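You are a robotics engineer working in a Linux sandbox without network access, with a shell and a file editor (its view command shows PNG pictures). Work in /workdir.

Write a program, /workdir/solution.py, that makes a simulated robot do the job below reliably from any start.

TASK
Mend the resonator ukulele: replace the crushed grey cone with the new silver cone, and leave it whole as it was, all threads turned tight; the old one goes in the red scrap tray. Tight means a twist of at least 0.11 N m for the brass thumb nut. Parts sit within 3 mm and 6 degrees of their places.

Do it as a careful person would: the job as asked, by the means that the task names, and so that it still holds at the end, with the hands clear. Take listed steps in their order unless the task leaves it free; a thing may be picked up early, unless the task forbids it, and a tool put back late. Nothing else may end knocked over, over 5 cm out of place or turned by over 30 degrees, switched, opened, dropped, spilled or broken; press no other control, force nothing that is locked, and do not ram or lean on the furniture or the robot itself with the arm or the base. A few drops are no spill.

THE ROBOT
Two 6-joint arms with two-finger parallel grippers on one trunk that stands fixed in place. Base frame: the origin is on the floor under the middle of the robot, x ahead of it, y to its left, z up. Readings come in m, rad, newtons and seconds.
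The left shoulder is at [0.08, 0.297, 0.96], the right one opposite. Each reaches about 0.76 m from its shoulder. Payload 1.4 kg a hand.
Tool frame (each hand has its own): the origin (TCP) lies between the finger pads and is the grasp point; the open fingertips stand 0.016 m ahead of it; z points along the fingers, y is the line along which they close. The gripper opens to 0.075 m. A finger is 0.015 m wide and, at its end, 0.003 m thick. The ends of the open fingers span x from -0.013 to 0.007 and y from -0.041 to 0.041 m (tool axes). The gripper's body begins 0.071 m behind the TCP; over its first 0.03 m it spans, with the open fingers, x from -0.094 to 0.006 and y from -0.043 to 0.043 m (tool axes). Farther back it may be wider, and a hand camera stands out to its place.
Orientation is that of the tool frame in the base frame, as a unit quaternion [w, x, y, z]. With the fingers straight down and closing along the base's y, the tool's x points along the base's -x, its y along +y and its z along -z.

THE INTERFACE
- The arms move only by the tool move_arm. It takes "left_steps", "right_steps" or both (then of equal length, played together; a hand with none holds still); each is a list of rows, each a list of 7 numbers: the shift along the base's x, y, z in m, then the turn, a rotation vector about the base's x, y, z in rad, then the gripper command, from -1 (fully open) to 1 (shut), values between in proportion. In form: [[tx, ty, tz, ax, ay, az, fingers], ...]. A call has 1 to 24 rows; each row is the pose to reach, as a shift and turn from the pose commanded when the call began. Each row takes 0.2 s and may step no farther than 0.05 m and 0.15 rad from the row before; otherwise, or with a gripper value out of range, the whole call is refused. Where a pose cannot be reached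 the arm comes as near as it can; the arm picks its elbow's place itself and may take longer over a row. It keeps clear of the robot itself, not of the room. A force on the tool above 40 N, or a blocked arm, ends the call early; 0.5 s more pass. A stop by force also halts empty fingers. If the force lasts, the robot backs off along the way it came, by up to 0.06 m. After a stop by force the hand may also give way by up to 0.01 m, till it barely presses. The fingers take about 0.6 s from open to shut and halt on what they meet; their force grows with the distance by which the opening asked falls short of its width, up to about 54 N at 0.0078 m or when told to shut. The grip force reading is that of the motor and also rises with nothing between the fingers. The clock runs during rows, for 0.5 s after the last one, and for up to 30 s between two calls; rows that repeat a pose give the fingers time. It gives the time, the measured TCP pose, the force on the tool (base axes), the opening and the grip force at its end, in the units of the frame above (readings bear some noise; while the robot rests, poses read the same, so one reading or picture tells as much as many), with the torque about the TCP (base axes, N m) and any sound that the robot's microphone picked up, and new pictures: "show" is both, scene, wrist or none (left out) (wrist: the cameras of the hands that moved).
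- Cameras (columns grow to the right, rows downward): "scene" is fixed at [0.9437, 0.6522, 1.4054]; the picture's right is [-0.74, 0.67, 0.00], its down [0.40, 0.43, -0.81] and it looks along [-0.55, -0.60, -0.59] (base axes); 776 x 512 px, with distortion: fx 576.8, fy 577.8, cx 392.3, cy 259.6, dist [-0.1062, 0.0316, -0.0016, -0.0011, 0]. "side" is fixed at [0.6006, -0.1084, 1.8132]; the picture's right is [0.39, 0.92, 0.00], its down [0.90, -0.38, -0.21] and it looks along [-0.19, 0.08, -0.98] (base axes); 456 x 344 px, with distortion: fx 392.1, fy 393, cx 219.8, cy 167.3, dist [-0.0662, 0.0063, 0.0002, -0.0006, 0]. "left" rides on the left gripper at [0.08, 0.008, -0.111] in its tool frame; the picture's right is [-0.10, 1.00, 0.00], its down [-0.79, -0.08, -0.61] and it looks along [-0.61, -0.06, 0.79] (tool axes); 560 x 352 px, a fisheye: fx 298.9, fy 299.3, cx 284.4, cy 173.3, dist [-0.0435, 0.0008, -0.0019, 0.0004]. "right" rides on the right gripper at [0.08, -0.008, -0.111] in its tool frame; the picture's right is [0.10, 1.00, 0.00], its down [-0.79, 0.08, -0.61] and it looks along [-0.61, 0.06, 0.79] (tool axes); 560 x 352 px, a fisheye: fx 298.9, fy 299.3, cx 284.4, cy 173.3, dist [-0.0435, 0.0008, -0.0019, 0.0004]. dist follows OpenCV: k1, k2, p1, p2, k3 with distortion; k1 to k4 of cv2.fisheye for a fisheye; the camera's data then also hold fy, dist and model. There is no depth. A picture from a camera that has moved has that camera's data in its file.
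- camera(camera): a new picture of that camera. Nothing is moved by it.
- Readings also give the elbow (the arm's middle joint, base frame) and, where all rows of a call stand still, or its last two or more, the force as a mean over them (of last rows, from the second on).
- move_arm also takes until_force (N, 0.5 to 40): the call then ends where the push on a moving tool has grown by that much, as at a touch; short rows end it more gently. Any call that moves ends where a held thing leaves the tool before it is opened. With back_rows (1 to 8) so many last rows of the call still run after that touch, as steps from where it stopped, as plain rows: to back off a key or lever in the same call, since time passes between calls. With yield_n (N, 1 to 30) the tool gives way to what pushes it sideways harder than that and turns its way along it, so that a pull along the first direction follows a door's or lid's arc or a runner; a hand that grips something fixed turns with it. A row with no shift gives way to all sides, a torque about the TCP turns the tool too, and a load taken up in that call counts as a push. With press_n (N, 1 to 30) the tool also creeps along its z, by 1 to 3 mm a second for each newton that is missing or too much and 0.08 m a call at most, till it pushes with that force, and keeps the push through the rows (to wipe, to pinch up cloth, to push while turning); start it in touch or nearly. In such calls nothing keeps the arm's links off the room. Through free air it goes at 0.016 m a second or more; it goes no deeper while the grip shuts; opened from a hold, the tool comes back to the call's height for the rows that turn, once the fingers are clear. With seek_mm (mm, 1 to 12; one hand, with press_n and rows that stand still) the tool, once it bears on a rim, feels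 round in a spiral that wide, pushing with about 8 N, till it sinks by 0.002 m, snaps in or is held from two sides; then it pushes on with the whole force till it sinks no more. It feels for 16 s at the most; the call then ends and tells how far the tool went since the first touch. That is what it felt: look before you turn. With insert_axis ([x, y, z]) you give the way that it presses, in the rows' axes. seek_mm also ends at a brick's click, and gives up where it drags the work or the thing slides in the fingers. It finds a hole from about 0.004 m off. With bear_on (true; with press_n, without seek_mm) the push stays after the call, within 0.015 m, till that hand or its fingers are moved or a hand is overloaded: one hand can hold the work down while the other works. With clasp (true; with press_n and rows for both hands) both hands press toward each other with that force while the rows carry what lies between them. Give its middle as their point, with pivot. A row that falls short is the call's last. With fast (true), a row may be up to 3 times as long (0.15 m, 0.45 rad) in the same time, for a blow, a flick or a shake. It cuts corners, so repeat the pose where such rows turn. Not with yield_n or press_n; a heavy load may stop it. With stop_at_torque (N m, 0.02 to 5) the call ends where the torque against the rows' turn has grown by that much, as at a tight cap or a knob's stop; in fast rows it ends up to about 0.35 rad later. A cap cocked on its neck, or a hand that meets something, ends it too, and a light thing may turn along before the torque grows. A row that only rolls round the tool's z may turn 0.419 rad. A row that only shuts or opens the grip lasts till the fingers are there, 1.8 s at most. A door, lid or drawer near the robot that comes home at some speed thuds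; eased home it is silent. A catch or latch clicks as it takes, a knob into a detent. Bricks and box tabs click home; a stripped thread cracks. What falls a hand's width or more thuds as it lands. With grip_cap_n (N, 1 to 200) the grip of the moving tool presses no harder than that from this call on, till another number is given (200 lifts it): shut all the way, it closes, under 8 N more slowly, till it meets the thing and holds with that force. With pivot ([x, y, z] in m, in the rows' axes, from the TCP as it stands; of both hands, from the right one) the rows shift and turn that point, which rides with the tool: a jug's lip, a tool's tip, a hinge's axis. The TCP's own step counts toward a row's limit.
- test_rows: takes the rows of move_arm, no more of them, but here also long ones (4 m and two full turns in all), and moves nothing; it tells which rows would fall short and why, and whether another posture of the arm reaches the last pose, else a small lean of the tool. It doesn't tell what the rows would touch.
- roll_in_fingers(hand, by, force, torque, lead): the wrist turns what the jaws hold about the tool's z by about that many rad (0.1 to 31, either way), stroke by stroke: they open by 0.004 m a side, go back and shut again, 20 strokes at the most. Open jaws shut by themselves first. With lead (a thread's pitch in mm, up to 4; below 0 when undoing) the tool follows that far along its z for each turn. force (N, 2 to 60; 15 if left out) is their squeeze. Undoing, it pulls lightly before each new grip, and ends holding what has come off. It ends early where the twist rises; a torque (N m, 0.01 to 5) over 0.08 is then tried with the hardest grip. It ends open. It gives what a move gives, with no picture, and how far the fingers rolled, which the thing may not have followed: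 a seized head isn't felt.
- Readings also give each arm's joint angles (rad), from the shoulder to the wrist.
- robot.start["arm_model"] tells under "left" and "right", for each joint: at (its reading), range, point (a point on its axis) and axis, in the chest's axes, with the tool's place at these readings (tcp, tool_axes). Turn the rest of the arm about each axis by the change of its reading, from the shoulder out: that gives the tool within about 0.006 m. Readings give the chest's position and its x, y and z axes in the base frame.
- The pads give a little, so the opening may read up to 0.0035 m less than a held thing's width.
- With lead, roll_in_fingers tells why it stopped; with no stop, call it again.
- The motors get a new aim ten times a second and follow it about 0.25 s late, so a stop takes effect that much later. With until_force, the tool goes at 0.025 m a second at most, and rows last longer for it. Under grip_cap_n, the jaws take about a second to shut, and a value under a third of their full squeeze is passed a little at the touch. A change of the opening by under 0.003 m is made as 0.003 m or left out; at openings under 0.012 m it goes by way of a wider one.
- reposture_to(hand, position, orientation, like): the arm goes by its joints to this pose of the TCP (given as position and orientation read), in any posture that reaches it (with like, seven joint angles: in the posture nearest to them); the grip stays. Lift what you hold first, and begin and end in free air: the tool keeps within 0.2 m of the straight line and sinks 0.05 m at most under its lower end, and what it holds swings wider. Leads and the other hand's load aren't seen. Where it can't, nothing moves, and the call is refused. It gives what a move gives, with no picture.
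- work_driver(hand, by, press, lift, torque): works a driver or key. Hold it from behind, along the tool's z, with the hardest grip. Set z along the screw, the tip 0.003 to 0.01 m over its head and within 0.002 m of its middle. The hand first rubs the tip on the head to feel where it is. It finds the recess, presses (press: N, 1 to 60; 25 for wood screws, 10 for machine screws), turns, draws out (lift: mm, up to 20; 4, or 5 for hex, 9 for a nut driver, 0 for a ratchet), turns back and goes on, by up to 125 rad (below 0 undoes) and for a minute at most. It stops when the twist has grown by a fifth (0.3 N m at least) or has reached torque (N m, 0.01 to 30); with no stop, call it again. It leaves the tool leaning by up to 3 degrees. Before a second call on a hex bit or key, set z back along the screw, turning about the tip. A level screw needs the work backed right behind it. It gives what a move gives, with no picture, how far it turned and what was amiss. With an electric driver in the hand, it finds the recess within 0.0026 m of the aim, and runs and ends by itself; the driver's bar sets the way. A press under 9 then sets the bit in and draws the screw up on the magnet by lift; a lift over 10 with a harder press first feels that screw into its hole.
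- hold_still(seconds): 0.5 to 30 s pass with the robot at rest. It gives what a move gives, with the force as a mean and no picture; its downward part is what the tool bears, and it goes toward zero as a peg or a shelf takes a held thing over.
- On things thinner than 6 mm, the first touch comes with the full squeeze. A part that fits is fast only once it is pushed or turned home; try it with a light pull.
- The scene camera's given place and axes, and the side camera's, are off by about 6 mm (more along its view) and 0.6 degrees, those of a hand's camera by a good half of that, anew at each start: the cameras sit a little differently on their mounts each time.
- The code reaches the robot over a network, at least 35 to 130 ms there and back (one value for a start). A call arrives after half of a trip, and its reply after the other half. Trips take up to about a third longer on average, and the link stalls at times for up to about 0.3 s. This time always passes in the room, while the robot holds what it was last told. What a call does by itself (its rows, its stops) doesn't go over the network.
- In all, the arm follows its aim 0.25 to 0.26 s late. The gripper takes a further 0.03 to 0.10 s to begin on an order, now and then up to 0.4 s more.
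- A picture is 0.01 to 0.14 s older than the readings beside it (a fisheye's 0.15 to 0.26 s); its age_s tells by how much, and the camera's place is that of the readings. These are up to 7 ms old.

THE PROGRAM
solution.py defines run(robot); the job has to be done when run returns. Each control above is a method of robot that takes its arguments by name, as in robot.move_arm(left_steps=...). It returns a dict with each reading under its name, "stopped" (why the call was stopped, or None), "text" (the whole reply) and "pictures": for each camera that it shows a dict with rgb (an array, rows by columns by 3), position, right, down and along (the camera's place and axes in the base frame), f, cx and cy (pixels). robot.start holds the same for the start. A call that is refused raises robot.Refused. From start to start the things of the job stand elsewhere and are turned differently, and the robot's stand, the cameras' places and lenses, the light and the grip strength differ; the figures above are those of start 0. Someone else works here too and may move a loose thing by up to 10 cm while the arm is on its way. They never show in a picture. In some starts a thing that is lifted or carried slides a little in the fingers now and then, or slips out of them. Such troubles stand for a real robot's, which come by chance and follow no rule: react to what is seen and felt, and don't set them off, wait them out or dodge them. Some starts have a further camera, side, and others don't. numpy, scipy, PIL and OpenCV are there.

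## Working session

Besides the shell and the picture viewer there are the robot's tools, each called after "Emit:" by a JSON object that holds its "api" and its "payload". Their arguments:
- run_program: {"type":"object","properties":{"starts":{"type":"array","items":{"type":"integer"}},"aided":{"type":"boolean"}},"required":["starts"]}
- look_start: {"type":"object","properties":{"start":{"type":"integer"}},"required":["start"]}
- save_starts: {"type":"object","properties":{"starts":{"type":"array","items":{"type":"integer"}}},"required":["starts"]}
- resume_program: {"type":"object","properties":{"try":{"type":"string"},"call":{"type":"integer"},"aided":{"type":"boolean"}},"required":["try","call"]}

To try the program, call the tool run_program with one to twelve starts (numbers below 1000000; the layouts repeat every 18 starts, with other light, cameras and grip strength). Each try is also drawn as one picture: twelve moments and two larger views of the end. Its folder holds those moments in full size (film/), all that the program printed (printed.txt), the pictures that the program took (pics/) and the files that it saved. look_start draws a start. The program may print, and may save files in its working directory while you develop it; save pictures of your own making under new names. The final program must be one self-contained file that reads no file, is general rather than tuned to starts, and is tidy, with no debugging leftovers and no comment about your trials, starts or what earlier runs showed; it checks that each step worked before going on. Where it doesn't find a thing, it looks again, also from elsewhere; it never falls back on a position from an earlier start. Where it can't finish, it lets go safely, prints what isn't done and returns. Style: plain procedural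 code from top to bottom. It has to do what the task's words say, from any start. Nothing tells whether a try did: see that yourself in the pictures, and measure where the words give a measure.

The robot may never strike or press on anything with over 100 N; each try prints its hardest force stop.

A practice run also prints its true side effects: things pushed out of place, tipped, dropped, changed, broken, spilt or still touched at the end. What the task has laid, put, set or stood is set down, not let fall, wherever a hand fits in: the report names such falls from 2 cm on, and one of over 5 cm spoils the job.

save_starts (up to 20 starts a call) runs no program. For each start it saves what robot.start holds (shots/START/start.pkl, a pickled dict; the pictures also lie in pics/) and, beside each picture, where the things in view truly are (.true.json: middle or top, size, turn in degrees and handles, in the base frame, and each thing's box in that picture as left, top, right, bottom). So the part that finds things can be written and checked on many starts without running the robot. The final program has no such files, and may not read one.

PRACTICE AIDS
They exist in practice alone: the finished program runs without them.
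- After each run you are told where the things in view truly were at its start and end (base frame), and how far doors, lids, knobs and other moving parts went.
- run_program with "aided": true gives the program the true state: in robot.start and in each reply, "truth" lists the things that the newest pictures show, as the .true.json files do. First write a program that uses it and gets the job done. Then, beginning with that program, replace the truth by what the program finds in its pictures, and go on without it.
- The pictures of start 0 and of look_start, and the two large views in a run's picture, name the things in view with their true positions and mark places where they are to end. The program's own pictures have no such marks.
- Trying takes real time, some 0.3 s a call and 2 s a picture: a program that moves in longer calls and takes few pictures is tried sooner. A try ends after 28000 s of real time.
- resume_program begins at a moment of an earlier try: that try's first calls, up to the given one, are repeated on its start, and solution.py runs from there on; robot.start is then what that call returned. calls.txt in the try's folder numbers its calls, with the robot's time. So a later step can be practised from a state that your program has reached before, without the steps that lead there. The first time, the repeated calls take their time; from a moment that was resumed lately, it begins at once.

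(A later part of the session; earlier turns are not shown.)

Emit:
{"api": "run_program", "payload": {"starts": [1,4,5,6,8,9,11,14,15,17], "aided": true}}

```text
start 1: the program ran to its end; ended at 105 s after 42 calls; force stops 0; side effects: ru cone is still touched; picture: runs/034_start1/film.png
truly, at the start (base frame, m): teal resonator ukulele body middle [0.485, 0.203, 0.774], turned -64.0 degrees; new silver cone middle [0.229, 0.313, 0.759], turned -42.0 degrees; round wooden bridge middle [0.468, 0.237, 0.813], turned -64.0 degrees; silver cover plate middle [0.468, 0.236, 0.813], turned -64.0 degrees; brass thumb nut middle [0.431, 0.313, 0.805], turned -64.0 degrees; brass thumb nut middle [0.55, 0.216, 0.805], turned -64.0 degrees; brass thumb nut middle [0.433, 0.159, 0.805], turned -64.0 degrees; crushed grey cone middle [0.468, 0.236, 0.792], turned -64.0 degrees; scrap top [0.603, -0.118, 0.744], turned -41.0 degrees; polishing cloth middle [0.293, 0.477, 0.76], its own corners [[0.328, 0.454, 0.741], [0.331, 0.543, 0.741], [0.35, 0.45, 0.765], [0.182, 0.414, 0.741]], 22% lying open; wax tin middle [0.458, 0.589, 0.76], turned -45.0 degrees; white spray cap middle [0.398, 0.649, 0.759], turned -45.0 degrees; red scrap tray middle [0.603, -0.118, 0.754], turned -41.0 degrees; lemon oil middle [0.521, 0.645, 0.778], turned -45.0 degrees; black tone knob middle [0.117, 0.643, 0.756], turned -45.0 degrees; knurled cap nut middle [0.163, 0.686, 0.754], turned -45.0 degrees
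truly, at the end (base frame, m): teal resonator ukulele body middle [0.485, 0.203, 0.774], turned -64.0 degrees; new silver cone middle [0.231, 0.225, 0.871], turned -50.0 degrees; round wooden bridge middle [0.468, 0.237, 0.813], turned -64.0 degrees; silver cover plate middle [0.468, 0.236, 0.813], turned -64.0 degrees; brass thumb nut middle [0.431, 0.313, 0.805], turned -64.0 degrees; brass thumb nut middle [0.55, 0.216, 0.805], turned -64.0 degrees; brass thumb nut middle [0.433, 0.159, 0.805], turned -64.0 degrees; crushed grey cone middle [0.468, 0.236, 0.792], turned -64.0 degrees; scrap top [0.603, -0.118, 0.744], turned -41.0 degrees; polishing cloth middle [0.293, 0.476, 0.76], its own corners [[0.328, 0.454, 0.741], [0.331, 0.543, 0.741], [0.35, 0.45, 0.765], [0.183, 0.413, 0.741]], 22% lying open; wax tin middle [0.458, 0.589, 0.76], turned -45.0 degrees
END call 22 t 81.2 real 231
  #24 t84 END before [0.293, 0.477, 0.76] [0.8, 0.6, -0.1]
  #41 t103 END picked [0.293, 0.476, 0.76] [-0.9, -0.3, -0.6]
GAVE extra Trouble('the arm did not get where it was sent')

start 4: the program ran to its end; ended at 104 s after 42 calls; force stops 0; side effects: ru cone is still touched; picture: runs/034_start4/film.png
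truly, at the start (base frame, m): teal resonator ukulele body middle [0.451, 0.112, 0.774], turned -98.0 degrees; new silver cone middle [0.49, 0.363, 0.759], turned -90.0 degrees; round wooden bridge middle [0.456, 0.149, 0.813], turned -98.0 degrees; silver cover plate middle [0.456, 0.149, 0.813], turned -98.0 degrees; brass thumb nut middle [0.468, 0.234, 0.805], turned -98.0 degrees; brass thumb nut middle [0.513, 0.086, 0.805], turned -98.0 degrees; brass thumb nut middle [0.384, 0.104, 0.805], turned -98.0 degrees; crushed grey cone middle [0.456, 0.149, 0.792], turned -98.0 degrees; scrap top [0.424, -0.226, 0.744], turned -80.0 degrees; red scrap tray middle [0.424, -0.226, 0.754], turned -80.0 degrees; brass baseplate middle [0.6, -0.202, 0.747], turned -90.0 degrees
truly, at the end (base frame, m): teal resonator ukulele body middle [0.451, 0.112, 0.774], turned -98.0 degrees; new silver cone middle [0.41, 0.285, 0.868], turned -92.0 degrees; round wooden bridge middle [0.456, 0.149, 0.813], turned -98.0 degrees; silver cover plate middle [0.456, 0.149, 0.813], turned -98.0 degrees; brass thumb nut middle [0.468, 0.234, 0.805], turned -98.0 degrees; brass thumb nut middle [0.513, 0.086, 0.805], turned -98.0 degrees; brass thumb nut middle [0.384, 0.104, 0.805], turned -98.0 degrees; crushed grey cone middle [0.456, 0.149, 0.792], turned -98.0 degrees; scrap top [0.424, -0.226, 0.744], turned -80.0 degrees; polishing cloth middle [0.642, 0.427, 0.759], its own corners [[0.653, 0.39, 0.741], [0.718, 0.45, 0.741], [0.666, 0.37, 0.759], [0.517, 0.456, 0.741]], 22% lying open; red scrap tray middle [0.424, -0.226, 0.754], turned -80.0 degrees; steel pole piece middle [0.584, -0.491, 0.759], turned -90.0 degrees; steel pole piece middle [0.584, -0.525, 0.759],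 turned -90.0 degrees; steel pole piece middle [0.584, -0.559, 0.759], turned -90.0 degrees; steel pole piece middle [0.584, -0.593, 0.759], turned -90.0 degrees; pole block middle [0.602, -0.542, 0.747], turned -90.0 degrees
END call 22 t 81.2 real 225
  #24 t84 END before [0.644, 0.43, 0.76] [0.6, -0.1, 0.5]
  #40 t101 END picked [0.642, 0.427, 0.759] [-1.0, 0.2, -1.8]
  #42 t104 END away [0.642, 0.427, 0.759] [0.9, 0.4, -0.3]

start 5: the program ran to its end; ended at 101 s after 42 calls; force stops 0; side effects: ru cone is still touched; picture: runs/034_start5/film.png
truly, at the start (base frame, m): teal resonator ukulele body middle [0.48, 0.099, 0.774], turned -120.0 degrees; new silver cone middle [0.49, 0.363, 0.759], turned -90.0 degrees; round wooden bridge middle [0.499, 0.131, 0.813], turned -120.0 degrees; silver cover plate middle [0.499, 0.131, 0.813], turned -120.0 degrees; brass thumb nut middle [0.541, 0.205, 0.805], turned -120.0 degrees; brass thumb nut middle [0.527, 0.051, 0.805], turned -120.0 degrees; brass thumb nut middle [0.415, 0.117, 0.805], turned -120.0 degrees; crushed grey cone middle [0.499, 0.131, 0.792], turned -120.0 degrees; scrap top [0.44, -0.285, 0.744], turned -87.0 degrees; red scrap tray middle [0.44, -0.285, 0.754], turned -87.0 degrees; polishing cloth middle [0.644, 0.43, 0.76], its own corners [[0.653, 0.39, 0.741], [0.718, 0.45, 0.741], [0.666, 0.371, 0.765], [0.522, 0.464, 0.741]], 22% lying open; brass baseplate middle [0.6, -0.202, 0.747], turned -90.0 degrees
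truly, at the end (base frame, m): teal resonator ukulele body middle [0.48, 0.099, 0.774], turned -120.0 degrees; new silver cone middle [0.412, 0.282, 0.867], turned -92.0 degrees; round wooden bridge middle [0.499, 0.131, 0.813], turned -120.0 degrees; silver cover plate middle [0.499, 0.131, 0.813], turned -120.0 degrees; brass thumb nut middle [0.541, 0.205, 0.805], turned -120.0 degrees; brass thumb nut middle [0.527, 0.051, 0.805], turned -120.0 degrees; brass thumb nut middle [0.415, 0.117, 0.805], turned -120.0 degrees; crushed grey cone middle [0.499, 0.131, 0.792], turned -120.0 degrees; scrap top [0.44, -0.285, 0.744], turned -87.0 degrees; polishing cloth middle [0.642, 0.427, 0.759], its own corners [[0.653, 0.39, 0.741], [0.718, 0.45, 0.741], [0.666, 0.37, 0.76], [0.518, 0.457, 0.741]], 22% lying open; red scrap tray middle [0.44, -0.285, 0.754], turned -87.0 degrees; steel pole piece middle [0.584, -0.491, 0.759], turned -90.0 degrees; steel pole piece middle [0.584, -0.525, 0.759], turned -90.0 degrees; steel pole piece middle [0.584, -0.559, 0.759], turned -90.0 degrees; steel pole piece middle [0.584, -0.593, 0.759], turned -90.0 degrees; pole block middle [0.602, -0.543, 0.747], turned -90.0 degrees
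END call 22 t 77.4 real 183
  #24 t80 END before [0.644, 0.43, 0.76] [1.2, -0.1, -0.5]
  #40 t98 END picked [0.642, 0.427, 0.759] [1.3, 0.4, -0.3]
  #42 t101 END away [0.642, 0.427, 0.759] [0.8, 0.3, -0.4]

start 6: the program ran to its end; ended at 106 s after 43 calls; force stops 0; side effects: ru cone is still touched; picture: runs/034_start6/film.png
truly, at the start (base frame, m): teal resonator ukulele body middle [0.422, 0.066, 0.774], turned -60.0 degrees; new silver cone middle [0.267, 0.285, 0.759], turned -45.0 degrees; round wooden bridge middle [0.403, 0.098, 0.813], turned -60.0 degrees; silver cover plate middle [0.403, 0.098, 0.813], turned -60.0 degrees; brass thumb nut middle [0.36, 0.172, 0.805], turned -60.0 degrees; brass thumb nut middle [0.487, 0.084, 0.805], turned -60.0 degrees; brass thumb nut middle [0.375, 0.018, 0.805], turned -60.0 degrees; crushed grey cone middle [0.403, 0.098, 0.792], turned -60.0 degrees; scrap top [0.629, -0.155, 0.744], turned -58.0 degrees; polishing cloth middle [0.329, 0.441, 0.76], its own corners [[0.363, 0.419, 0.741], [0.367, 0.508, 0.741], [0.385, 0.414, 0.765], [0.218, 0.379, 0.741]], 22% lying open; red scrap tray middle [0.629, -0.155, 0.754], turned -58.0 degrees; wax tin middle [0.493, 0.553, 0.76], turned -45.0 degrees; white spray cap middle [0.433, 0.613, 0.759], turned -45.0 degrees
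truly, at the end (base frame, m): teal resonator ukulele body middle [0.422, 0.066, 0.774], turned -60.0 degrees; new silver cone middle [0.233, 0.208, 0.87], turned -47.0 degrees; round wooden bridge middle [0.403, 0.098, 0.813], turned -60.0 degrees; silver cover plate middle [0.403, 0.098, 0.813], turned -60.0 degrees; brass thumb nut middle [0.36, 0.172, 0.805], turned -60.0 degrees; brass thumb nut middle [0.487, 0.084, 0.805], turned -60.0 degrees; brass thumb nut middle [0.375, 0.018, 0.805], turned -60.0 degrees; crushed grey cone middle [0.403, 0.098, 0.792], turned -60.0 degrees; scrap top [0.629, -0.155, 0.744], turned -58.0 degrees; polishing cloth middle [0.329, 0.438, 0.759], its own corners [[0.363, 0.419, 0.741], [0.367, 0.508, 0.741], [0.387, 0.415, 0.759], [0.219, 0.376, 0.741]], 22% lying open; black tone knob middle [0.153, 0.608, 0.756], turned -45.0 degrees
END call 22 t 81.4 real 238
  #24 t84 END before [0.329, 0.441, 0.76] [0.0, 1.9, -1.1]
  #41 t103 END picked [0.329, 0.438, 0.759] [0.0, 0.3, -1.4]
  #43 t105 END away [0.329, 0.438, 0.759] [3.9, 1.7, 0.5]

start 8: the program ran to its end; ended at 105 s after 42 calls; force stops 0; side effects: ru cone is still touched; picture: runs/034_start8/film.png
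truly, at the start (base frame, m): teal resonator ukulele body middle [0.455, 0.149, 0.774], turned -126.0 degrees; new silver cone middle [0.34, 0.413, 0.759], turned -90.0 degrees; round wooden bridge middle [0.477, 0.179, 0.813], turned -126.0 degrees; silver cover plate middle [0.477, 0.179, 0.813], turned -126.0 degrees; brass thumb nut middle [0.526, 0.248, 0.805], turned -126.0 degrees; brass thumb nut middle [0.497, 0.097, 0.805], turned -126.0 degrees; brass thumb nut middle [0.392, 0.173, 0.805], turned -126.0 degrees; crushed grey cone middle [0.477, 0.179, 0.792], turned -126.0 degrees; scrap top [0.278, -0.208, 0.744], turned -78.0 degrees; red scrap tray middle [0.278, -0.208, 0.754], turned -78.0 degrees; brass baseplate middle [0.45, -0.152, 0.747], turned -90.0 degrees; wound coil middle [0.535, -0.142, 0.746], turned -90.0 degrees; polishing cloth middle [0.494, 0.48, 0.76], its own corners [[0.503, 0.44, 0.741], [0.568, 0.5, 0.741], [0.515, 0.421, 0.765], [0.372, 0.514, 0.741]], 22% lying open; wound coil middle [0.593, -0.142, 0.746], turned -90.0 degrees
truly, at the end (base frame, m): teal resonator ukulele body middle [0.455, 0.149, 0.774], turned -126.0 degrees; new silver cone middle [0.263, 0.337, 0.866], turned -89.0 degrees; round wooden bridge middle [0.477, 0.179, 0.813], turned -126.0 degrees; silver cover plate middle [0.477, 0.179, 0.813], turned -126.0 degrees; brass thumb nut middle [0.526, 0.248, 0.805], turned -126.0 degrees; brass thumb nut middle [0.497, 0.097, 0.805], turned -126.0 degrees; brass thumb nut middle [0.392, 0.173, 0.805], turned -126.0 degrees; crushed grey cone middle [0.477, 0.179, 0.792], turned -126.0 degrees; scrap top [0.278, -0.208, 0.744], turned -78.0 degrees; steel pole piece middle [0.434, -0.441, 0.759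], turned -90.0 degrees; steel pole piece middle [0.434, -0.475, 0.759], turned -90.0 degrees; steel pole piece middle [0.434, -0.509, 0.759], turned -90.0 degrees; steel pole piece middle [0.434, -0.543, 0.759], turned -90.0 degrees; pole block middle [0.452, -0.492, 0.747], turned -90.0 degrees; steel pole piece middle [0.47, -0.441, 0.759], turned -90.0 degrees; steel pole piece middle [0.47, -0.475, 0.759], turned -90.0 degrees
END call 22 t 82.8 real 221
  #24 t86 END before [0.494, 0.48, 0.76] [0.5, 0.3, 0.2]
  #40 t103 END picked [0.493, 0.479, 0.76] [-0.6, 0.0, -0.9]
  #42 t105 END away [] [0.9, 1.0, -0.5]

start 9: the program ran to its end; ended at 104 s after 42 calls; force stops 0; side effects: ru cone is still touched; picture: runs/034_start9/film.png
truly, at the start (base frame, m): teal resonator ukulele body middle [0.482, 0.104, 0.774], turned -54.0 degrees; new silver cone middle [0.423, 0.374, 0.758], turned -82.0 degrees; round wooden bridge middle [0.46, 0.134, 0.813], turned -54.0 degrees; silver cover plate middle [0.46, 0.134, 0.813], turned -54.0 degrees; brass thumb nut middle [0.41, 0.203, 0.805], turned -54.0 degrees; brass thumb nut middle [0.545, 0.129, 0.805], turned -54.0 degrees; brass thumb nut middle [0.44, 0.052, 0.805], turned -54.0 degrees; crushed grey cone middle [0.46, 0.134, 0.792], turned -54.0 degrees; scrap top [0.423, -0.211, 0.744], turned -90.0 degrees; red scrap tray middle [0.423, -0.211, 0.754], turned -90.0 degrees; brass baseplate middle [0.6, -0.202, 0.747], turned -90.0 degrees
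truly, at the end (base frame, m): teal resonator ukulele body middle [0.482, 0.104, 0.774], turned -54.0 degrees; new silver cone middle [0.337, 0.305, 0.867], turned -84.0 degrees; round wooden bridge middle [0.46, 0.134, 0.813], turned -54.0 degrees; silver cover plate middle [0.46, 0.134, 0.813], turned -54.0 degrees; brass thumb nut middle [0.41, 0.203, 0.805], turned -54.0 degrees; brass thumb nut middle [0.545, 0.129, 0.805], turned -54.0 degrees; brass thumb nut middle [0.44, 0.052, 0.805], turned -54.0 degrees; crushed grey cone middle [0.46, 0.134, 0.792], turned -54.0 degrees; scrap top [0.423, -0.211, 0.744], turned -90.0 degrees; polishing cloth middle [0.644, 0.43, 0.76], its own corners [[0.653, 0.39, 0.741], [0.718, 0.45, 0.741], [0.665, 0.371, 0.765], [0.522, 0.464, 0.741]], 22% lying open; red scrap tray middle [0.423, -0.211, 0.754], turned -90.0 degrees; steel pole piece middle [0.584, -0.491, 0.759], turned -90.0 degrees; steel pole piece middle [0.584, -0.525, 0.759], turned -90.0 degrees; steel pole piece middle [0.584, -0.559, 0.759], turned -90.0 degrees; steel pole piece middle [0.584, -0.593, 0.759], turned -90.0 degrees; pole block middle [0.602, -0.542, 0.747], turned -90.0 degrees
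END call 22 t 81.8 real 232
  #24 t85 END before [0.644, 0.43, 0.76] [1.0, 0.1, 0.4]
  #40 t102 END picked [0.644, 0.43, 0.76] [-0.2, 0.0, -0.9]
  #42 t104 END away [0.644, 0.43, 0.76] [0.9, 1.1, -0.2]

start 11: the program ran to its end; ended at 104 s after 42 calls; force stops 0; side effects: ru cone is still touched; picture: runs/034_start11/film.png
truly, at the start (base frame, m): teal resonator ukulele body middle [0.446, 0.107, 0.774], turned -107.0 degrees; new silver cone middle [0.39, 0.363, 0.759], turned -90.0 degrees; round wooden bridge middle [0.457, 0.143, 0.813], turned -107.0 degrees; silver cover plate middle [0.457, 0.143, 0.813], turned -107.0 degrees; brass thumb nut middle [0.482, 0.224, 0.805], turned -107.0 degrees; brass thumb nut middle [0.503, 0.072, 0.805], turned -107.0 degrees; brass thumb nut middle [0.379, 0.11, 0.805], turned -107.0 degrees; crushed grey cone middle [0.457, 0.143, 0.792], turned -107.0 degrees; scrap top [0.345, -0.211, 0.744], turned -90.0 degrees; red scrap tray middle [0.345, -0.211, 0.754], turned -90.0 degrees; brass baseplate middle [0.5, -0.202, 0.747], turned -90.0 degrees; polishing cloth middle [0.544, 0.43, 0.76], its own corners [[0.553, 0.39, 0.741], [0.618, 0.45, 0.741], [0.566, 0.371, 0.765], [0.422, 0.464, 0.741]], 22% lying open; wound coil middle [0.585, -0.193, 0.746], turned -90.0 degrees
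truly, at the end (base frame, m): teal resonator ukulele body middle [0.446, 0.107, 0.774], turned -107.0 degrees; new silver cone middle [0.312, 0.285, 0.87], turned -91.0 degrees; round wooden bridge middle [0.457, 0.143, 0.813], turned -107.0 degrees; silver cover plate middle [0.457, 0.143, 0.813], turned -107.0 degrees; brass thumb nut middle [0.482, 0.224, 0.805], turned -107.0 degrees; brass thumb nut middle [0.503, 0.072, 0.805], turned -107.0 degrees; brass thumb nut middle [0.379, 0.11, 0.805], turned -107.0 degrees; crushed grey cone middle [0.457, 0.143, 0.792], turned -107.0 degrees; scrap top [0.345, -0.211, 0.744], turned -90.0 degrees; steel pole piece middle [0.484, -0.491, 0.759], turned -90.0 degrees; steel pole piece middle [0.484, -0.525, 0.759], turned -90.0 degrees; polishing cloth middle [0.542, 0.427, 0.759], its own corners [[0.553, 0.39, 0.741], [0.618, 0.45, 0.741], [0.566, 0.369, 0.759], [0.417, 0.455, 0.741]], 22% lying open; steel pole piece middle [0.484, -0.559, 0.759], turned -90.0 degrees; red scrap tray middle [0.345, -0.211, 0.754], turned -90.0 degrees; steel pole piece middle [0.52, -0.491, 0.759], turned -90.0 degrees; pole block middle [0.502, -0.543, 0.747], turned -90.0 degrees
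END call 22 t 82.5 real 225
  #24 t86 END before [0.544, 0.43, 0.76] [2.1, 0.2, -0.1]
  #40 t101 END picked [0.542, 0.427, 0.759] [-0.3, -0.4, -0.4]
  #42 t104 END away [0.542, 0.427, 0.759] [0.2, -0.5, 0.7]

start 14: the program ran to its end; ended at 109 s after 43 calls; force stops 0; side effects: ru cone is still touched; picture: runs/034_start14/film.png
truly, at the start (base frame, m): teal resonator ukulele body middle [0.479, 0.128, 0.774], turned -91.0 degrees; new silver cone middle [0.49, 0.363, 0.759], turned -90.0 degrees; round wooden bridge middle [0.48, 0.165, 0.813], turned -91.0 degrees; silver cover plate middle [0.48, 0.165, 0.813], turned -91.0 degrees; brass thumb nut middle [0.481, 0.25, 0.805], turned -91.0 degrees; brass thumb nut middle [0.544, 0.11, 0.805], turned -91.0 degrees; brass thumb nut middle [0.414, 0.112, 0.805], turned -91.0 degrees; crushed grey cone middle [0.48, 0.165, 0.792], turned -91.0 degrees; scrap top [0.448, -0.288, 0.744], turned -88.0 degrees; red scrap tray middle [0.448, -0.288, 0.754], turned -88.0 degrees; brass baseplate middle [0.6, -0.202, 0.747], turned -90.0 degrees; polishing cloth middle [0.644, 0.43, 0.76], its own corners [[0.653, 0.39, 0.741], [0.718, 0.45, 0.741], [0.666, 0.371, 0.765], [0.522, 0.464, 0.741]], 22% lying open
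truly, at the end (base frame, m): teal resonator ukulele body middle [0.479, 0.128, 0.774], turned -91.0 degrees; new silver cone middle [0.425, 0.299, 0.866], turned -92.0 degrees; round wooden bridge middle [0.48, 0.165, 0.813], turned -91.0 degrees; silver cover plate middle [0.48, 0.165, 0.813], turned -91.0 degrees; brass thumb nut middle [0.481, 0.25, 0.805], turned -91.0 degrees; brass thumb nut middle [0.544, 0.11, 0.805], turned -91.0 degrees; brass thumb nut middle [0.414, 0.112, 0.805], turned -91.0 degrees; crushed grey cone middle [0.48, 0.165, 0.792], turned -91.0 degrees; scrap top [0.448, -0.288, 0.744], turned -88.0 degrees; polishing cloth middle [0.643, 0.429, 0.759], its own corners [[0.653, 0.39, 0.741], [0.718, 0.45, 0.741], [0.666, 0.371, 0.761], [0.535, 0.473, 0.742]], 23% lying open; red scrap tray middle [0.448, -0.288, 0.754], turned -88.0 degrees; steel pole piece middle [0.584, -0.491, 0.759], turned -90.0 degrees; steel pole piece middle [0.584, -0.525, 0.759], turned -90.0 degrees; steel pole piece middle [0.584, -0.559, 0.759], turned -90.0 degrees; steel pole piece middle [0.584, -0.593, 0.759], turned -90.0 degrees; pole block middle [0.602, -0.543, 0.747], turned -90.0 degrees
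END call 22 t 83.7 real 223
  #24 t86 END before [0.644, 0.43, 0.76] [1.8, 0.4, -1.1]
  #41 t106 END picked [0.643, 0.429, 0.759] [0.1, -0.2, -0.7]
  #43 t109 END away [0.643, 0.429, 0.759] [1.7, 0.3, 0.3]

start 15: the program ran to its end; ended at 100 s after 42 calls; force stops 0; side effects: ru cone is still touched; picture: runs/034_start15/film.png
truly, at the start (base frame, m): teal resonator ukulele body middle [0.445, 0.1, 0.774], turned -63.0 degrees; new silver cone middle [0.49, 0.363, 0.759], turned -90.0 degrees; round wooden bridge middle [0.428, 0.134, 0.813], turned -63.0 degrees; silver cover plate middle [0.428, 0.134, 0.813], turned -63.0 degrees; brass thumb nut middle [0.39, 0.209, 0.805], turned -63.0 degrees; brass thumb nut middle [0.511, 0.114, 0.805], turned -63.0 degrees; brass thumb nut middle [0.394, 0.055, 0.805], turned -63.0 degrees; crushed grey cone middle [0.428, 0.134, 0.792], turned -63.0 degrees; scrap top [0.452, -0.235, 0.744], turned -92.0 degrees; red scrap tray middle [0.452, -0.235, 0.754], turned -92.0 degrees; polishing cloth middle [0.644, 0.43, 0.76], its own corners [[0.653, 0.39, 0.741], [0.718, 0.45, 0.741], [0.666, 0.371, 0.765], [0.522, 0.464, 0.741]], 22% lying open
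truly, at the end (base frame, m): teal resonator ukulele body middle [0.445, 0.1, 0.774], turned -63.0 degrees; new silver cone middle [0.413, 0.284, 0.864], turned -92.0 degrees; round wooden bridge middle [0.428, 0.134, 0.813], turned -63.0 degrees; silver cover plate middle [0.428, 0.134, 0.813], turned -63.0 degrees; brass thumb nut middle [0.39, 0.209, 0.805], turned -63.0 degrees; brass thumb nut middle [0.511, 0.114, 0.805], turned -63.0 degrees; brass thumb nut middle [0.394, 0.055, 0.805], turned -63.0 degrees; crushed grey cone middle [0.428, 0.134, 0.792], turned -63.0 degrees; scrap top [0.452, -0.235, 0.744], turned -92.0 degrees; polishing cloth middle [0.643, 0.428, 0.76], its own corners [[0.653, 0.39, 0.741], [0.718, 0.45, 0.741], [0.666, 0.37, 0.762], [0.521, 0.461, 0.742]], 22% lying open; red scrap tray middle [0.452, -0.235, 0.754], turned -92.0 degrees; steel pole piece middle [0.584, -0.491, 0.759], turned -90.0 degrees; steel pole piece middle [0.584, -0.525, 0.759], turned -90.0 degrees; steel pole piece middle [0.584, -0.559, 0.759], turned -90.0 degrees; steel pole piece middle [0.584, -0.593, 0.759], turned -90.0 degrees; pole block middle [0.602, -0.543, 0.747], turned -90.0 degrees
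END call 22 t 76.9 real 189
  #24 t80 END before [0.644, 0.43, 0.76] [-0.4, 0.2, -0.2]
  #40 t98 END picked [0.643, 0.428, 0.76] [0.1, -1.0, -1.0]
  #42 t100 END away [0.643, 0.428, 0.76] [0.7, 0.5, -0.8]

start 17: the program ran to its end; ended at 132 s after 42 calls; force stops 0; side effects: ru cone is still touched; picture: runs/034_start17/film.png
truly, at the start (base frame, m): teal resonator ukulele body middle [0.406, 0.127, 0.774], turned -19.0 degrees; new silver cone middle [0.231, 0.32, 0.759], turned -45.0 degrees; round wooden bridge middle [0.371, 0.139, 0.813], turned -19.0 degrees; silver cover plate middle [0.371, 0.139, 0.813], turned -19.0 degrees; brass thumb nut middle [0.291, 0.168, 0.805], turned -19.0 degrees; brass thumb nut middle [0.444, 0.182, 0.805], turned -19.0 degrees; brass thumb nut middle [0.401, 0.06, 0.805], turned -19.0 degrees; crushed grey cone middle [0.371, 0.139, 0.792], turned -19.0 degrees; scrap top [0.578, -0.113, 0.744], turned -41.0 degrees; polishing cloth middle [0.293, 0.476, 0.76], its own corners [[0.328, 0.454, 0.741], [0.331, 0.543, 0.741], [0.35, 0.45, 0.765], [0.182, 0.414, 0.741]], 22% lying open; red scrap tray middle [0.578, -0.113, 0.754], turned -41.0 degrees
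truly, at the end (base frame, m): teal resonator ukulele body middle [0.406, 0.127, 0.774], turned -19.0 degrees; new silver cone middle [0.232, 0.235, 0.87], turned -53.0 degrees; round wooden bridge middle [0.371, 0.139, 0.813], turned -19.0 degrees; silver cover plate middle [0.371, 0.139, 0.813], turned -19.0 degrees; brass thumb nut middle [0.291, 0.168, 0.805], turned -19.0 degrees; brass thumb nut middle [0.444, 0.182, 0.805], turned -19.0 degrees; brass thumb nut middle [0.401, 0.06, 0.805], turned -19.0 degrees; crushed grey cone middle [0.371, 0.139, 0.792], turned -19.0 degrees; scrap top [0.578, -0.113, 0.744], turned -41.0 degrees; polishing cloth middle [0.293, 0.474, 0.759], its own corners [[0.328, 0.454, 0.741], [0.331, 0.543, 0.741], [0.351, 0.45, 0.76], [0.184, 0.411, 0.742]], 22% lying open; wax tin middle [0.458, 0.589, 0.76], turned -45.0 degrees; black tone knob middle [0.117, 0.643, 0.756], turned -45.0 degrees
END call 22 t 107.4 real 296
  #24 t110 END before [0.293, 0.476, 0.76] [1.5, 0.3, 0.0]
  #41 t130 END picked [0.293, 0.474, 0.759] [-1.4, -0.8, -0.4]
GAVE extra Trouble('the arm did not get where it was sent')
```

```bash
cd /workdir; for s in 1 4 6 9 14 17; do echo == $s; grep -E "slide|draw|REPLY|raised" runs/034_start$s/notes.txt | cut -c1-200; done
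```

```text
== 1
  #28 t90 draw clear 112 [ 0.1 -1.  -0. ] 0.04
  #29 t91 slide 0 1.5 [0.1, -1.0, 0.3] [-0.4 -0.1 -1.8]
  #30 t92 slide 0 2.6 [0.3, -0.6, 2.9] [-0.4 -0.2 -2.3]
  #31 t92 slide 0 2.9 [-1.2, -0.3, 1.3] [-0.4 -0.2 -2.3]
  #32 t93 slide 0 3.8 [-0.5, 0.5, 2.8] [-0.2 -0.4 -2.6]
  #33 t94 slide 8 4.1 [2.4, 2.3, 7.0] [-0.6 -5.2 -2.6]
  #34 t96 slide 16 3.2 [0.0, 0.5, 0.1] [ -0.7 -13.4  -2.2]
  #35 t97 slide 24 4.4 [-1.7, 2.3, 11.4] [ -0.3 -18.7  -2.9]
  #36 t98 slide 32 2.9 [-0.4, 0.8, 4.6] [  0.  -26.2  -2.9]
  #37 t99 slide 40 2.7 [-0.9, 0.8, 0.1] [  0.8 -37.3  -2. ]
  #38 t100 slide 44 3.9 [-0.3, 2.6, 3.5] [  1.  -39.6  -2.8]
  #42 t105 raised: the arm did not get where it was sent
== 4
  #28 t90 draw clear 100 [-0.7 -0.7 -0. ] 0.04
  #29 t91 slide 0 1.5 [-0.3, 0.6, 0.1] [ 0.7 -1.  -0.4]
  #30 t92 slide 0 2.7 [0.7, 0.3, 3.8] [ 0.3 -0.9 -1.2]
  #31 t93 slide 0 2.7 [-0.5, 0.3, 2.4] [ 0.4 -1.6 -1.4]
  #32 t93 slide 0 3.2 [-0.3, -0.3, 2.3] [ 0.4 -1.7 -1.4]
  #33 t94 slide 8 3.7 [2.7, 1.6, 6.0] [-0.2 -4.5 -1.9]
  #34 t96 slide 16 3.1 [1.5, 2.2, 6.2] [-4.3 -8.8 -2.2]
  #35 t96 slide 24 2.5 [1.2, 1.2, 3.2] [-11.4 -15.6  -1.7]
  #36 t98 slide 32 2.7 [2.2, 1.0, 3.6] [-16.9 -19.9  -1.7]
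  #37 t98 slide 40 2.8 [2.3, 0.6, 4.1] [-22.1 -25.2  -2. ]
  #38 t99 slide 44 2.8 [2.7, 0.7, 4.0] [-25.6 -28.2  -2.1]
== 6
  #28 t90 draw clear 115 [-0. -1. -0.] 0.03
  #30 t92 slide 0 1.5 [-0.3, 0.4, 2.5] [-0.8 -0.5 -0.5]
  #31 t93 slide 0 2.0 [-1.8, -0.7, 4.2] [-0.7 -0.2 -0.8]
  #32 t94 slide 0 1.9 [-0.9, 0.6, 5.7] [-0.6  0.3 -1.1]
  #33 t95 slide 0 1.4 [-0.3, -0.6, 2.3] [-0.7 -0.6 -1. ]
  #34 t96 slide 8 1.9 [-0.3, 0.7, 2.3] [-1.1 -5.8 -0.9]
  #35 t97 slide 16 2.4 [0.7, 1.4, 7.8] [ -1.4 -13.2  -1.3]
  #36 t98 slide 24 1.3 [-0.2, 1.2, 0.9] [ -1.8 -21.8  -1.2]
  #37 t99 slide 32 2.2 [-0.3, 1.0, 2.9] [ -1.4 -28.7  -1.4]
  #38 t100 slide 40 2.5 [-0.2, 2.1, 3.7] [ -2.2 -36.1  -1.3]
  #39 t101 slide 44 2.6 [0.8, 1.9, 6.6] [ -2.8 -40.2  -1.2]
== 9
  #28 t91 draw clear 19 [-0.9 -0.5 -0. ] 0.04
  #29 t92 slide 0 1.5 [-0.3, 0.2, 3.9] [ 0.5 -0.9  0.7]
  #30 t92 slide 0 1.5 [0.7, 0.4, 4.2] [ 0.5 -0.9  0.7]
  #31 t93 slide 0 1.5 [0.5, -0.3, 4.2] [ 0.5 -0.9  0.7]
  #32 t94 slide 0 1.4 [0.3, 0.3, 4.5] [ 0.5 -0.9  0.7]
  #33 t95 slide 8 1.3 [2.4, 1.7, 5.1] [-0.  -2.1  0.7]
  #34 t96 slide 16 0.9 [2.2, 0.8, 4.7] [-5.1 -5.6  0.6]
  #35 t97 slide 24 0.7 [1.9, 0.6, 4.6] [-11.1  -9.4   0.5]
  #36 t98 slide 32 0.5 [2.8, 0.7, 3.2] [-17.5 -13.7   0.6]
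  #37 t99 slide 40 0.8 [2.4, 1.4, 4.9] [-24.9 -17.3   0.3]
  #38 t100 slide 44 0.5 [2.1, 0.2, 2.9] [-29.1 -19.7   0.4]
== 14
  #28 t92 draw clear 120 [-0.7 -0.7 -0. ] 0.02
  #30 t95 slide 0 1.5 [-0.1, 0.4, 2.8] [-0.7 -0.1  1.1]
  #31 t96 slide 0 1.9 [1.2, 0.8, 2.4] [-0.6 -0.1  0.6]
  #32 t96 slide 0 2.3 [0.5, -0.5, 2.2] [-0.5 -0.4  0.5]
  #33 t97 slide 0 2.9 [0.1, 0.5, 2.1] [-0.4 -0.5  0.3]
  #34 t98 slide 8 3.4 [1.4, 2.3, 6.3] [-0.5 -3.1  0.2]
  #35 t100 slide 16 2.8 [2.6, 1.0, 3.3] [-4.6 -7.4  0.2]
  #36 t101 slide 24 3.0 [1.4, 1.6, 6.9] [-10.2 -12.5   0.1]
  #37 t102 slide 32 2.1 [1.7, 1.8, 4.9] [-16.1 -18.4   0.1]
  #38 t103 slide 40 1.8 [2.6, 1.7, 4.3] [-22.7 -23.3  -0.3]
  #39 t104 slide 44 1.7 [1.1, 1.2, 2.4] [-25.4 -26.   -0.1]
== 17
  #28 t116 draw clear 102 [ 0.1 -1.  -0. ] 0.04
  #29 t117 slide 0 1.5 [-1.4, -0.2, 3.9] [-0.3  0.  -1. ]
  #30 t118 slide 0 1.5 [-0.4, -1.3, 2.9] [-0.3  0.  -1. ]
  #31 t119 slide 0 1.9 [-0.8, -0.4, 2.7] [-0.3  0.  -1. ]
  #32 t120 slide 0 2.2 [-0.6, -0.8, 2.8] [-0.4  0.  -1. ]
  #33 t121 slide 8 2.6 [0.7, 0.3, 4.9] [-0.1 -4.1 -0.8]
  #34 t122 slide 16 2.3 [0.6, 1.1, 5.0] [ -0.1 -11.2  -1. ]
  #35 t124 slide 24 2.0 [-0.3, 1.2, 1.9] [ -0.4 -19.6  -0.9]
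  #36 t125 slide 32 2.7 [-0.7, 2.7, 5.8] [ -0.6 -26.2  -0.8]
  #37 t126 slide 40 2.1 [-0.2, 1.5, 2.4] [ -0.8 -33.6  -0.9]
  #38 t126 slide 44 2.6 [-0.8, 3.2, 9.5] [ -0.5 -36.2  -1.2]
  #42 t132 raised: the arm did not get where it was sent
```

```bash
cd /workdir; cat > summ.py <<'EOF'
import sys,re,glob
for d in sorted(glob.glob(f'/workdir/runs/{sys.argv[1]}_start*'),key=lambda d:int(d.split('start')[-1])):
    try: t=open(d+'/notes.txt').read()
    except Exception: print(d,'no notes'); continue
    out=[]
    for blk in t.split('STEP ')[1:]:
        k=int(blk.split()[0])
        if k in (1,2,3): out.append('u%d:'%k+','.join(re.findall(r'nut height \S+ \d+ (\S+)',blk)))
        if k in (7,8,9): out.append('p%d:%d'%(k,len(re.findall(' OFF ',blk)))+'|'+','.join(re.findall(r'seated \D+ (\S+) ',blk)))
        if k in (10,11,12): out.append('n%d:%d'%(k,len(re.findall(' OFF ',blk)))+' t'+''.join(x[0] for x in re.findall(r'tighten \S+ (\S+)',blk))+' '+','.join(re.findall(r'nut height \S+ \d+ (\S+)',blk)))
    sh={}
    for n,s in re.findall(r'(?:sight|held) (\D+?) ([\d.]+) \d+ ',t): sh[n]=min(sh.get(n,9),float(s))
    print(d.split('start')[-1],' '.join(out)); print('     min',{k[:7]:v for k,v in sh.items()}, 'raised',len(re.findall('raised:',t)))
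EOF
python3 summ.py 033
```

```text
0 u1:1.1,5.9 u2:1.9,6.6 u3:1.7,6.4 p7:11|0.72 p8:5|0.94 p9:6|0.96 n10:32 tTT 1.9 n11:13 tTT 1.9 n12:11 tTT 1.4
     min {'new con': 0.63, 'body': 0.15, 'thumb n': 0.5, 'cover p': 0.89, 'bridge': 0.78, 'tray': 0.97, 'crushed': 0.32} raised 0
2 u1:1.2,6.4 u2:2.0,6.4,7.0 u3:1.4,6.5 p7:6|0.66 p8:5|0.95 p9:5|0.97 n10:7 tTT 0.6 n11:9 tTT 1.5 n12:21 tTT 1.3
     min {'new con': 0.68, 'body': 0.77, 'thumb n': 0.77, 'cover p': 0.92, 'bridge': 0.87, 'tray': 0.92, 'crushed': 0.66} raised 0
3 u1:1.2,6.0 u2:1.7,6.1,6.0 u3:1.2,5.1,5.1,5.4 p7:7|0.53 p8:5|0.92 p9:5|0.91 n10:31 tTT -0.2 n11:10 tTT 0.8 n12:10 tTT 0.2
     min {'new con': 0.52, 'body': 0.73, 'thumb n': 0.61, 'cover p': 0.91, 'bridge': 0.77, 'tray': 0.87, 'crushed': 0.68} raised 0
5 u1:1.3,6.2 u2:1.8,6.5 u3:2.2,6.7 p7:8|0.75 p8:6|0.98 p9:6|0.95 n10:12 tTT 1.5 n11:10 tTT 1.9 n12:7 tTT 2.2
     min {'new con': 0.7, 'body': 0.75, 'thumb n': 0.64, 'cover p': 0.91, 'bridge': 0.84, 'tray': 0.75, 'crushed': 0.67} raised 0
6 u1:1.8,6.7 u2:1.9,6.6 u3:1.8,6.8 p7:7|0.53 p8:6|0.95 p9:7|0.95 n10:11 tTT 0.8 n11:12 tTT 1.0 n12:10 tTT 0.8
     min {'new con': 0.5, 'body': 0.74, 'thumb n': 0.7, 'cover p': 0.9, 'bridge': 0.87, 'tray': 0.89, 'crushed': 0.52} raised 0
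8 u1:1.5,6.6 u2:1.4,6.4 u3:2.4,7.1 p7:6|0.66 p8:5|0.95 p9:5|0.95 n10:11 tTT 1.1 n11:8 tTT 1.7 n12:7 tTT 2.3
     min {'new con': 0.69, 'body': 0.88, 'thumb n': 0.8, 'cover p': 0.93, 'bridge': 0.82, 'tray': 0.75, 'crushed': 0.76} raised 0
9 u1:1.7,6.6 u2:1.8,6.8 u3:1.6,6.6 p7:0|
     min {'new con': 0.82, 'body': 0.81, 'thumb n': 0.77, 'cover p': 0.9, 'bridge': 0.85, 'tray': 0.87, 'crushed': 0.49} raised 0
11 u1:1.3,6.3 u2:2.2,6.8 u3:1.9,6.8 p7:7|0.56 p8:5|0.93 p9:5|0.91 n10:8 tTT 0.4 n11:11 tTT 1.3 n12:9 tTT 1.4
     min {'new con': 0.61, 'body': 0.83, 'thumb n': 0.7, 'cover p': 0.9, 'bridge': 0.8, 'tray': 0.92, 'crushed': 0.67} raised 0
14 u1:1.4,5.8 u2:1.8,6.7 u3:1.6,6.1 p7:6|0.69 p8:5|0.96 p9:6|0.94 n10:17 tTT 0.3 n11:10 tTT 1.5 n12:7 tTT 1.4
     min {'new con': 0.67, 'body': 0.83, 'thumb n': 0.75, 'cover p': 0.88, 'bridge': 0.94, 'tray': 0.75, 'crushed': 0.56} raised 0
17 u1:2.4,6.8,7.0 u2:1.6,6.7 u3:2.1,6.8 p7:6|0.84 p8:6|0.98 p9:5|0.95 n10:8 tTT 1.7 n11:9 tTT 1.5 n12:7 tTT 1.2
     min {'new con': 0.62, 'body': 0.72, 'thumb n': 0.61, 'cover p': 0.88, 'bridge': 0.69, 'tray': 0.93, 'crushed': 0.56} raised 0
```

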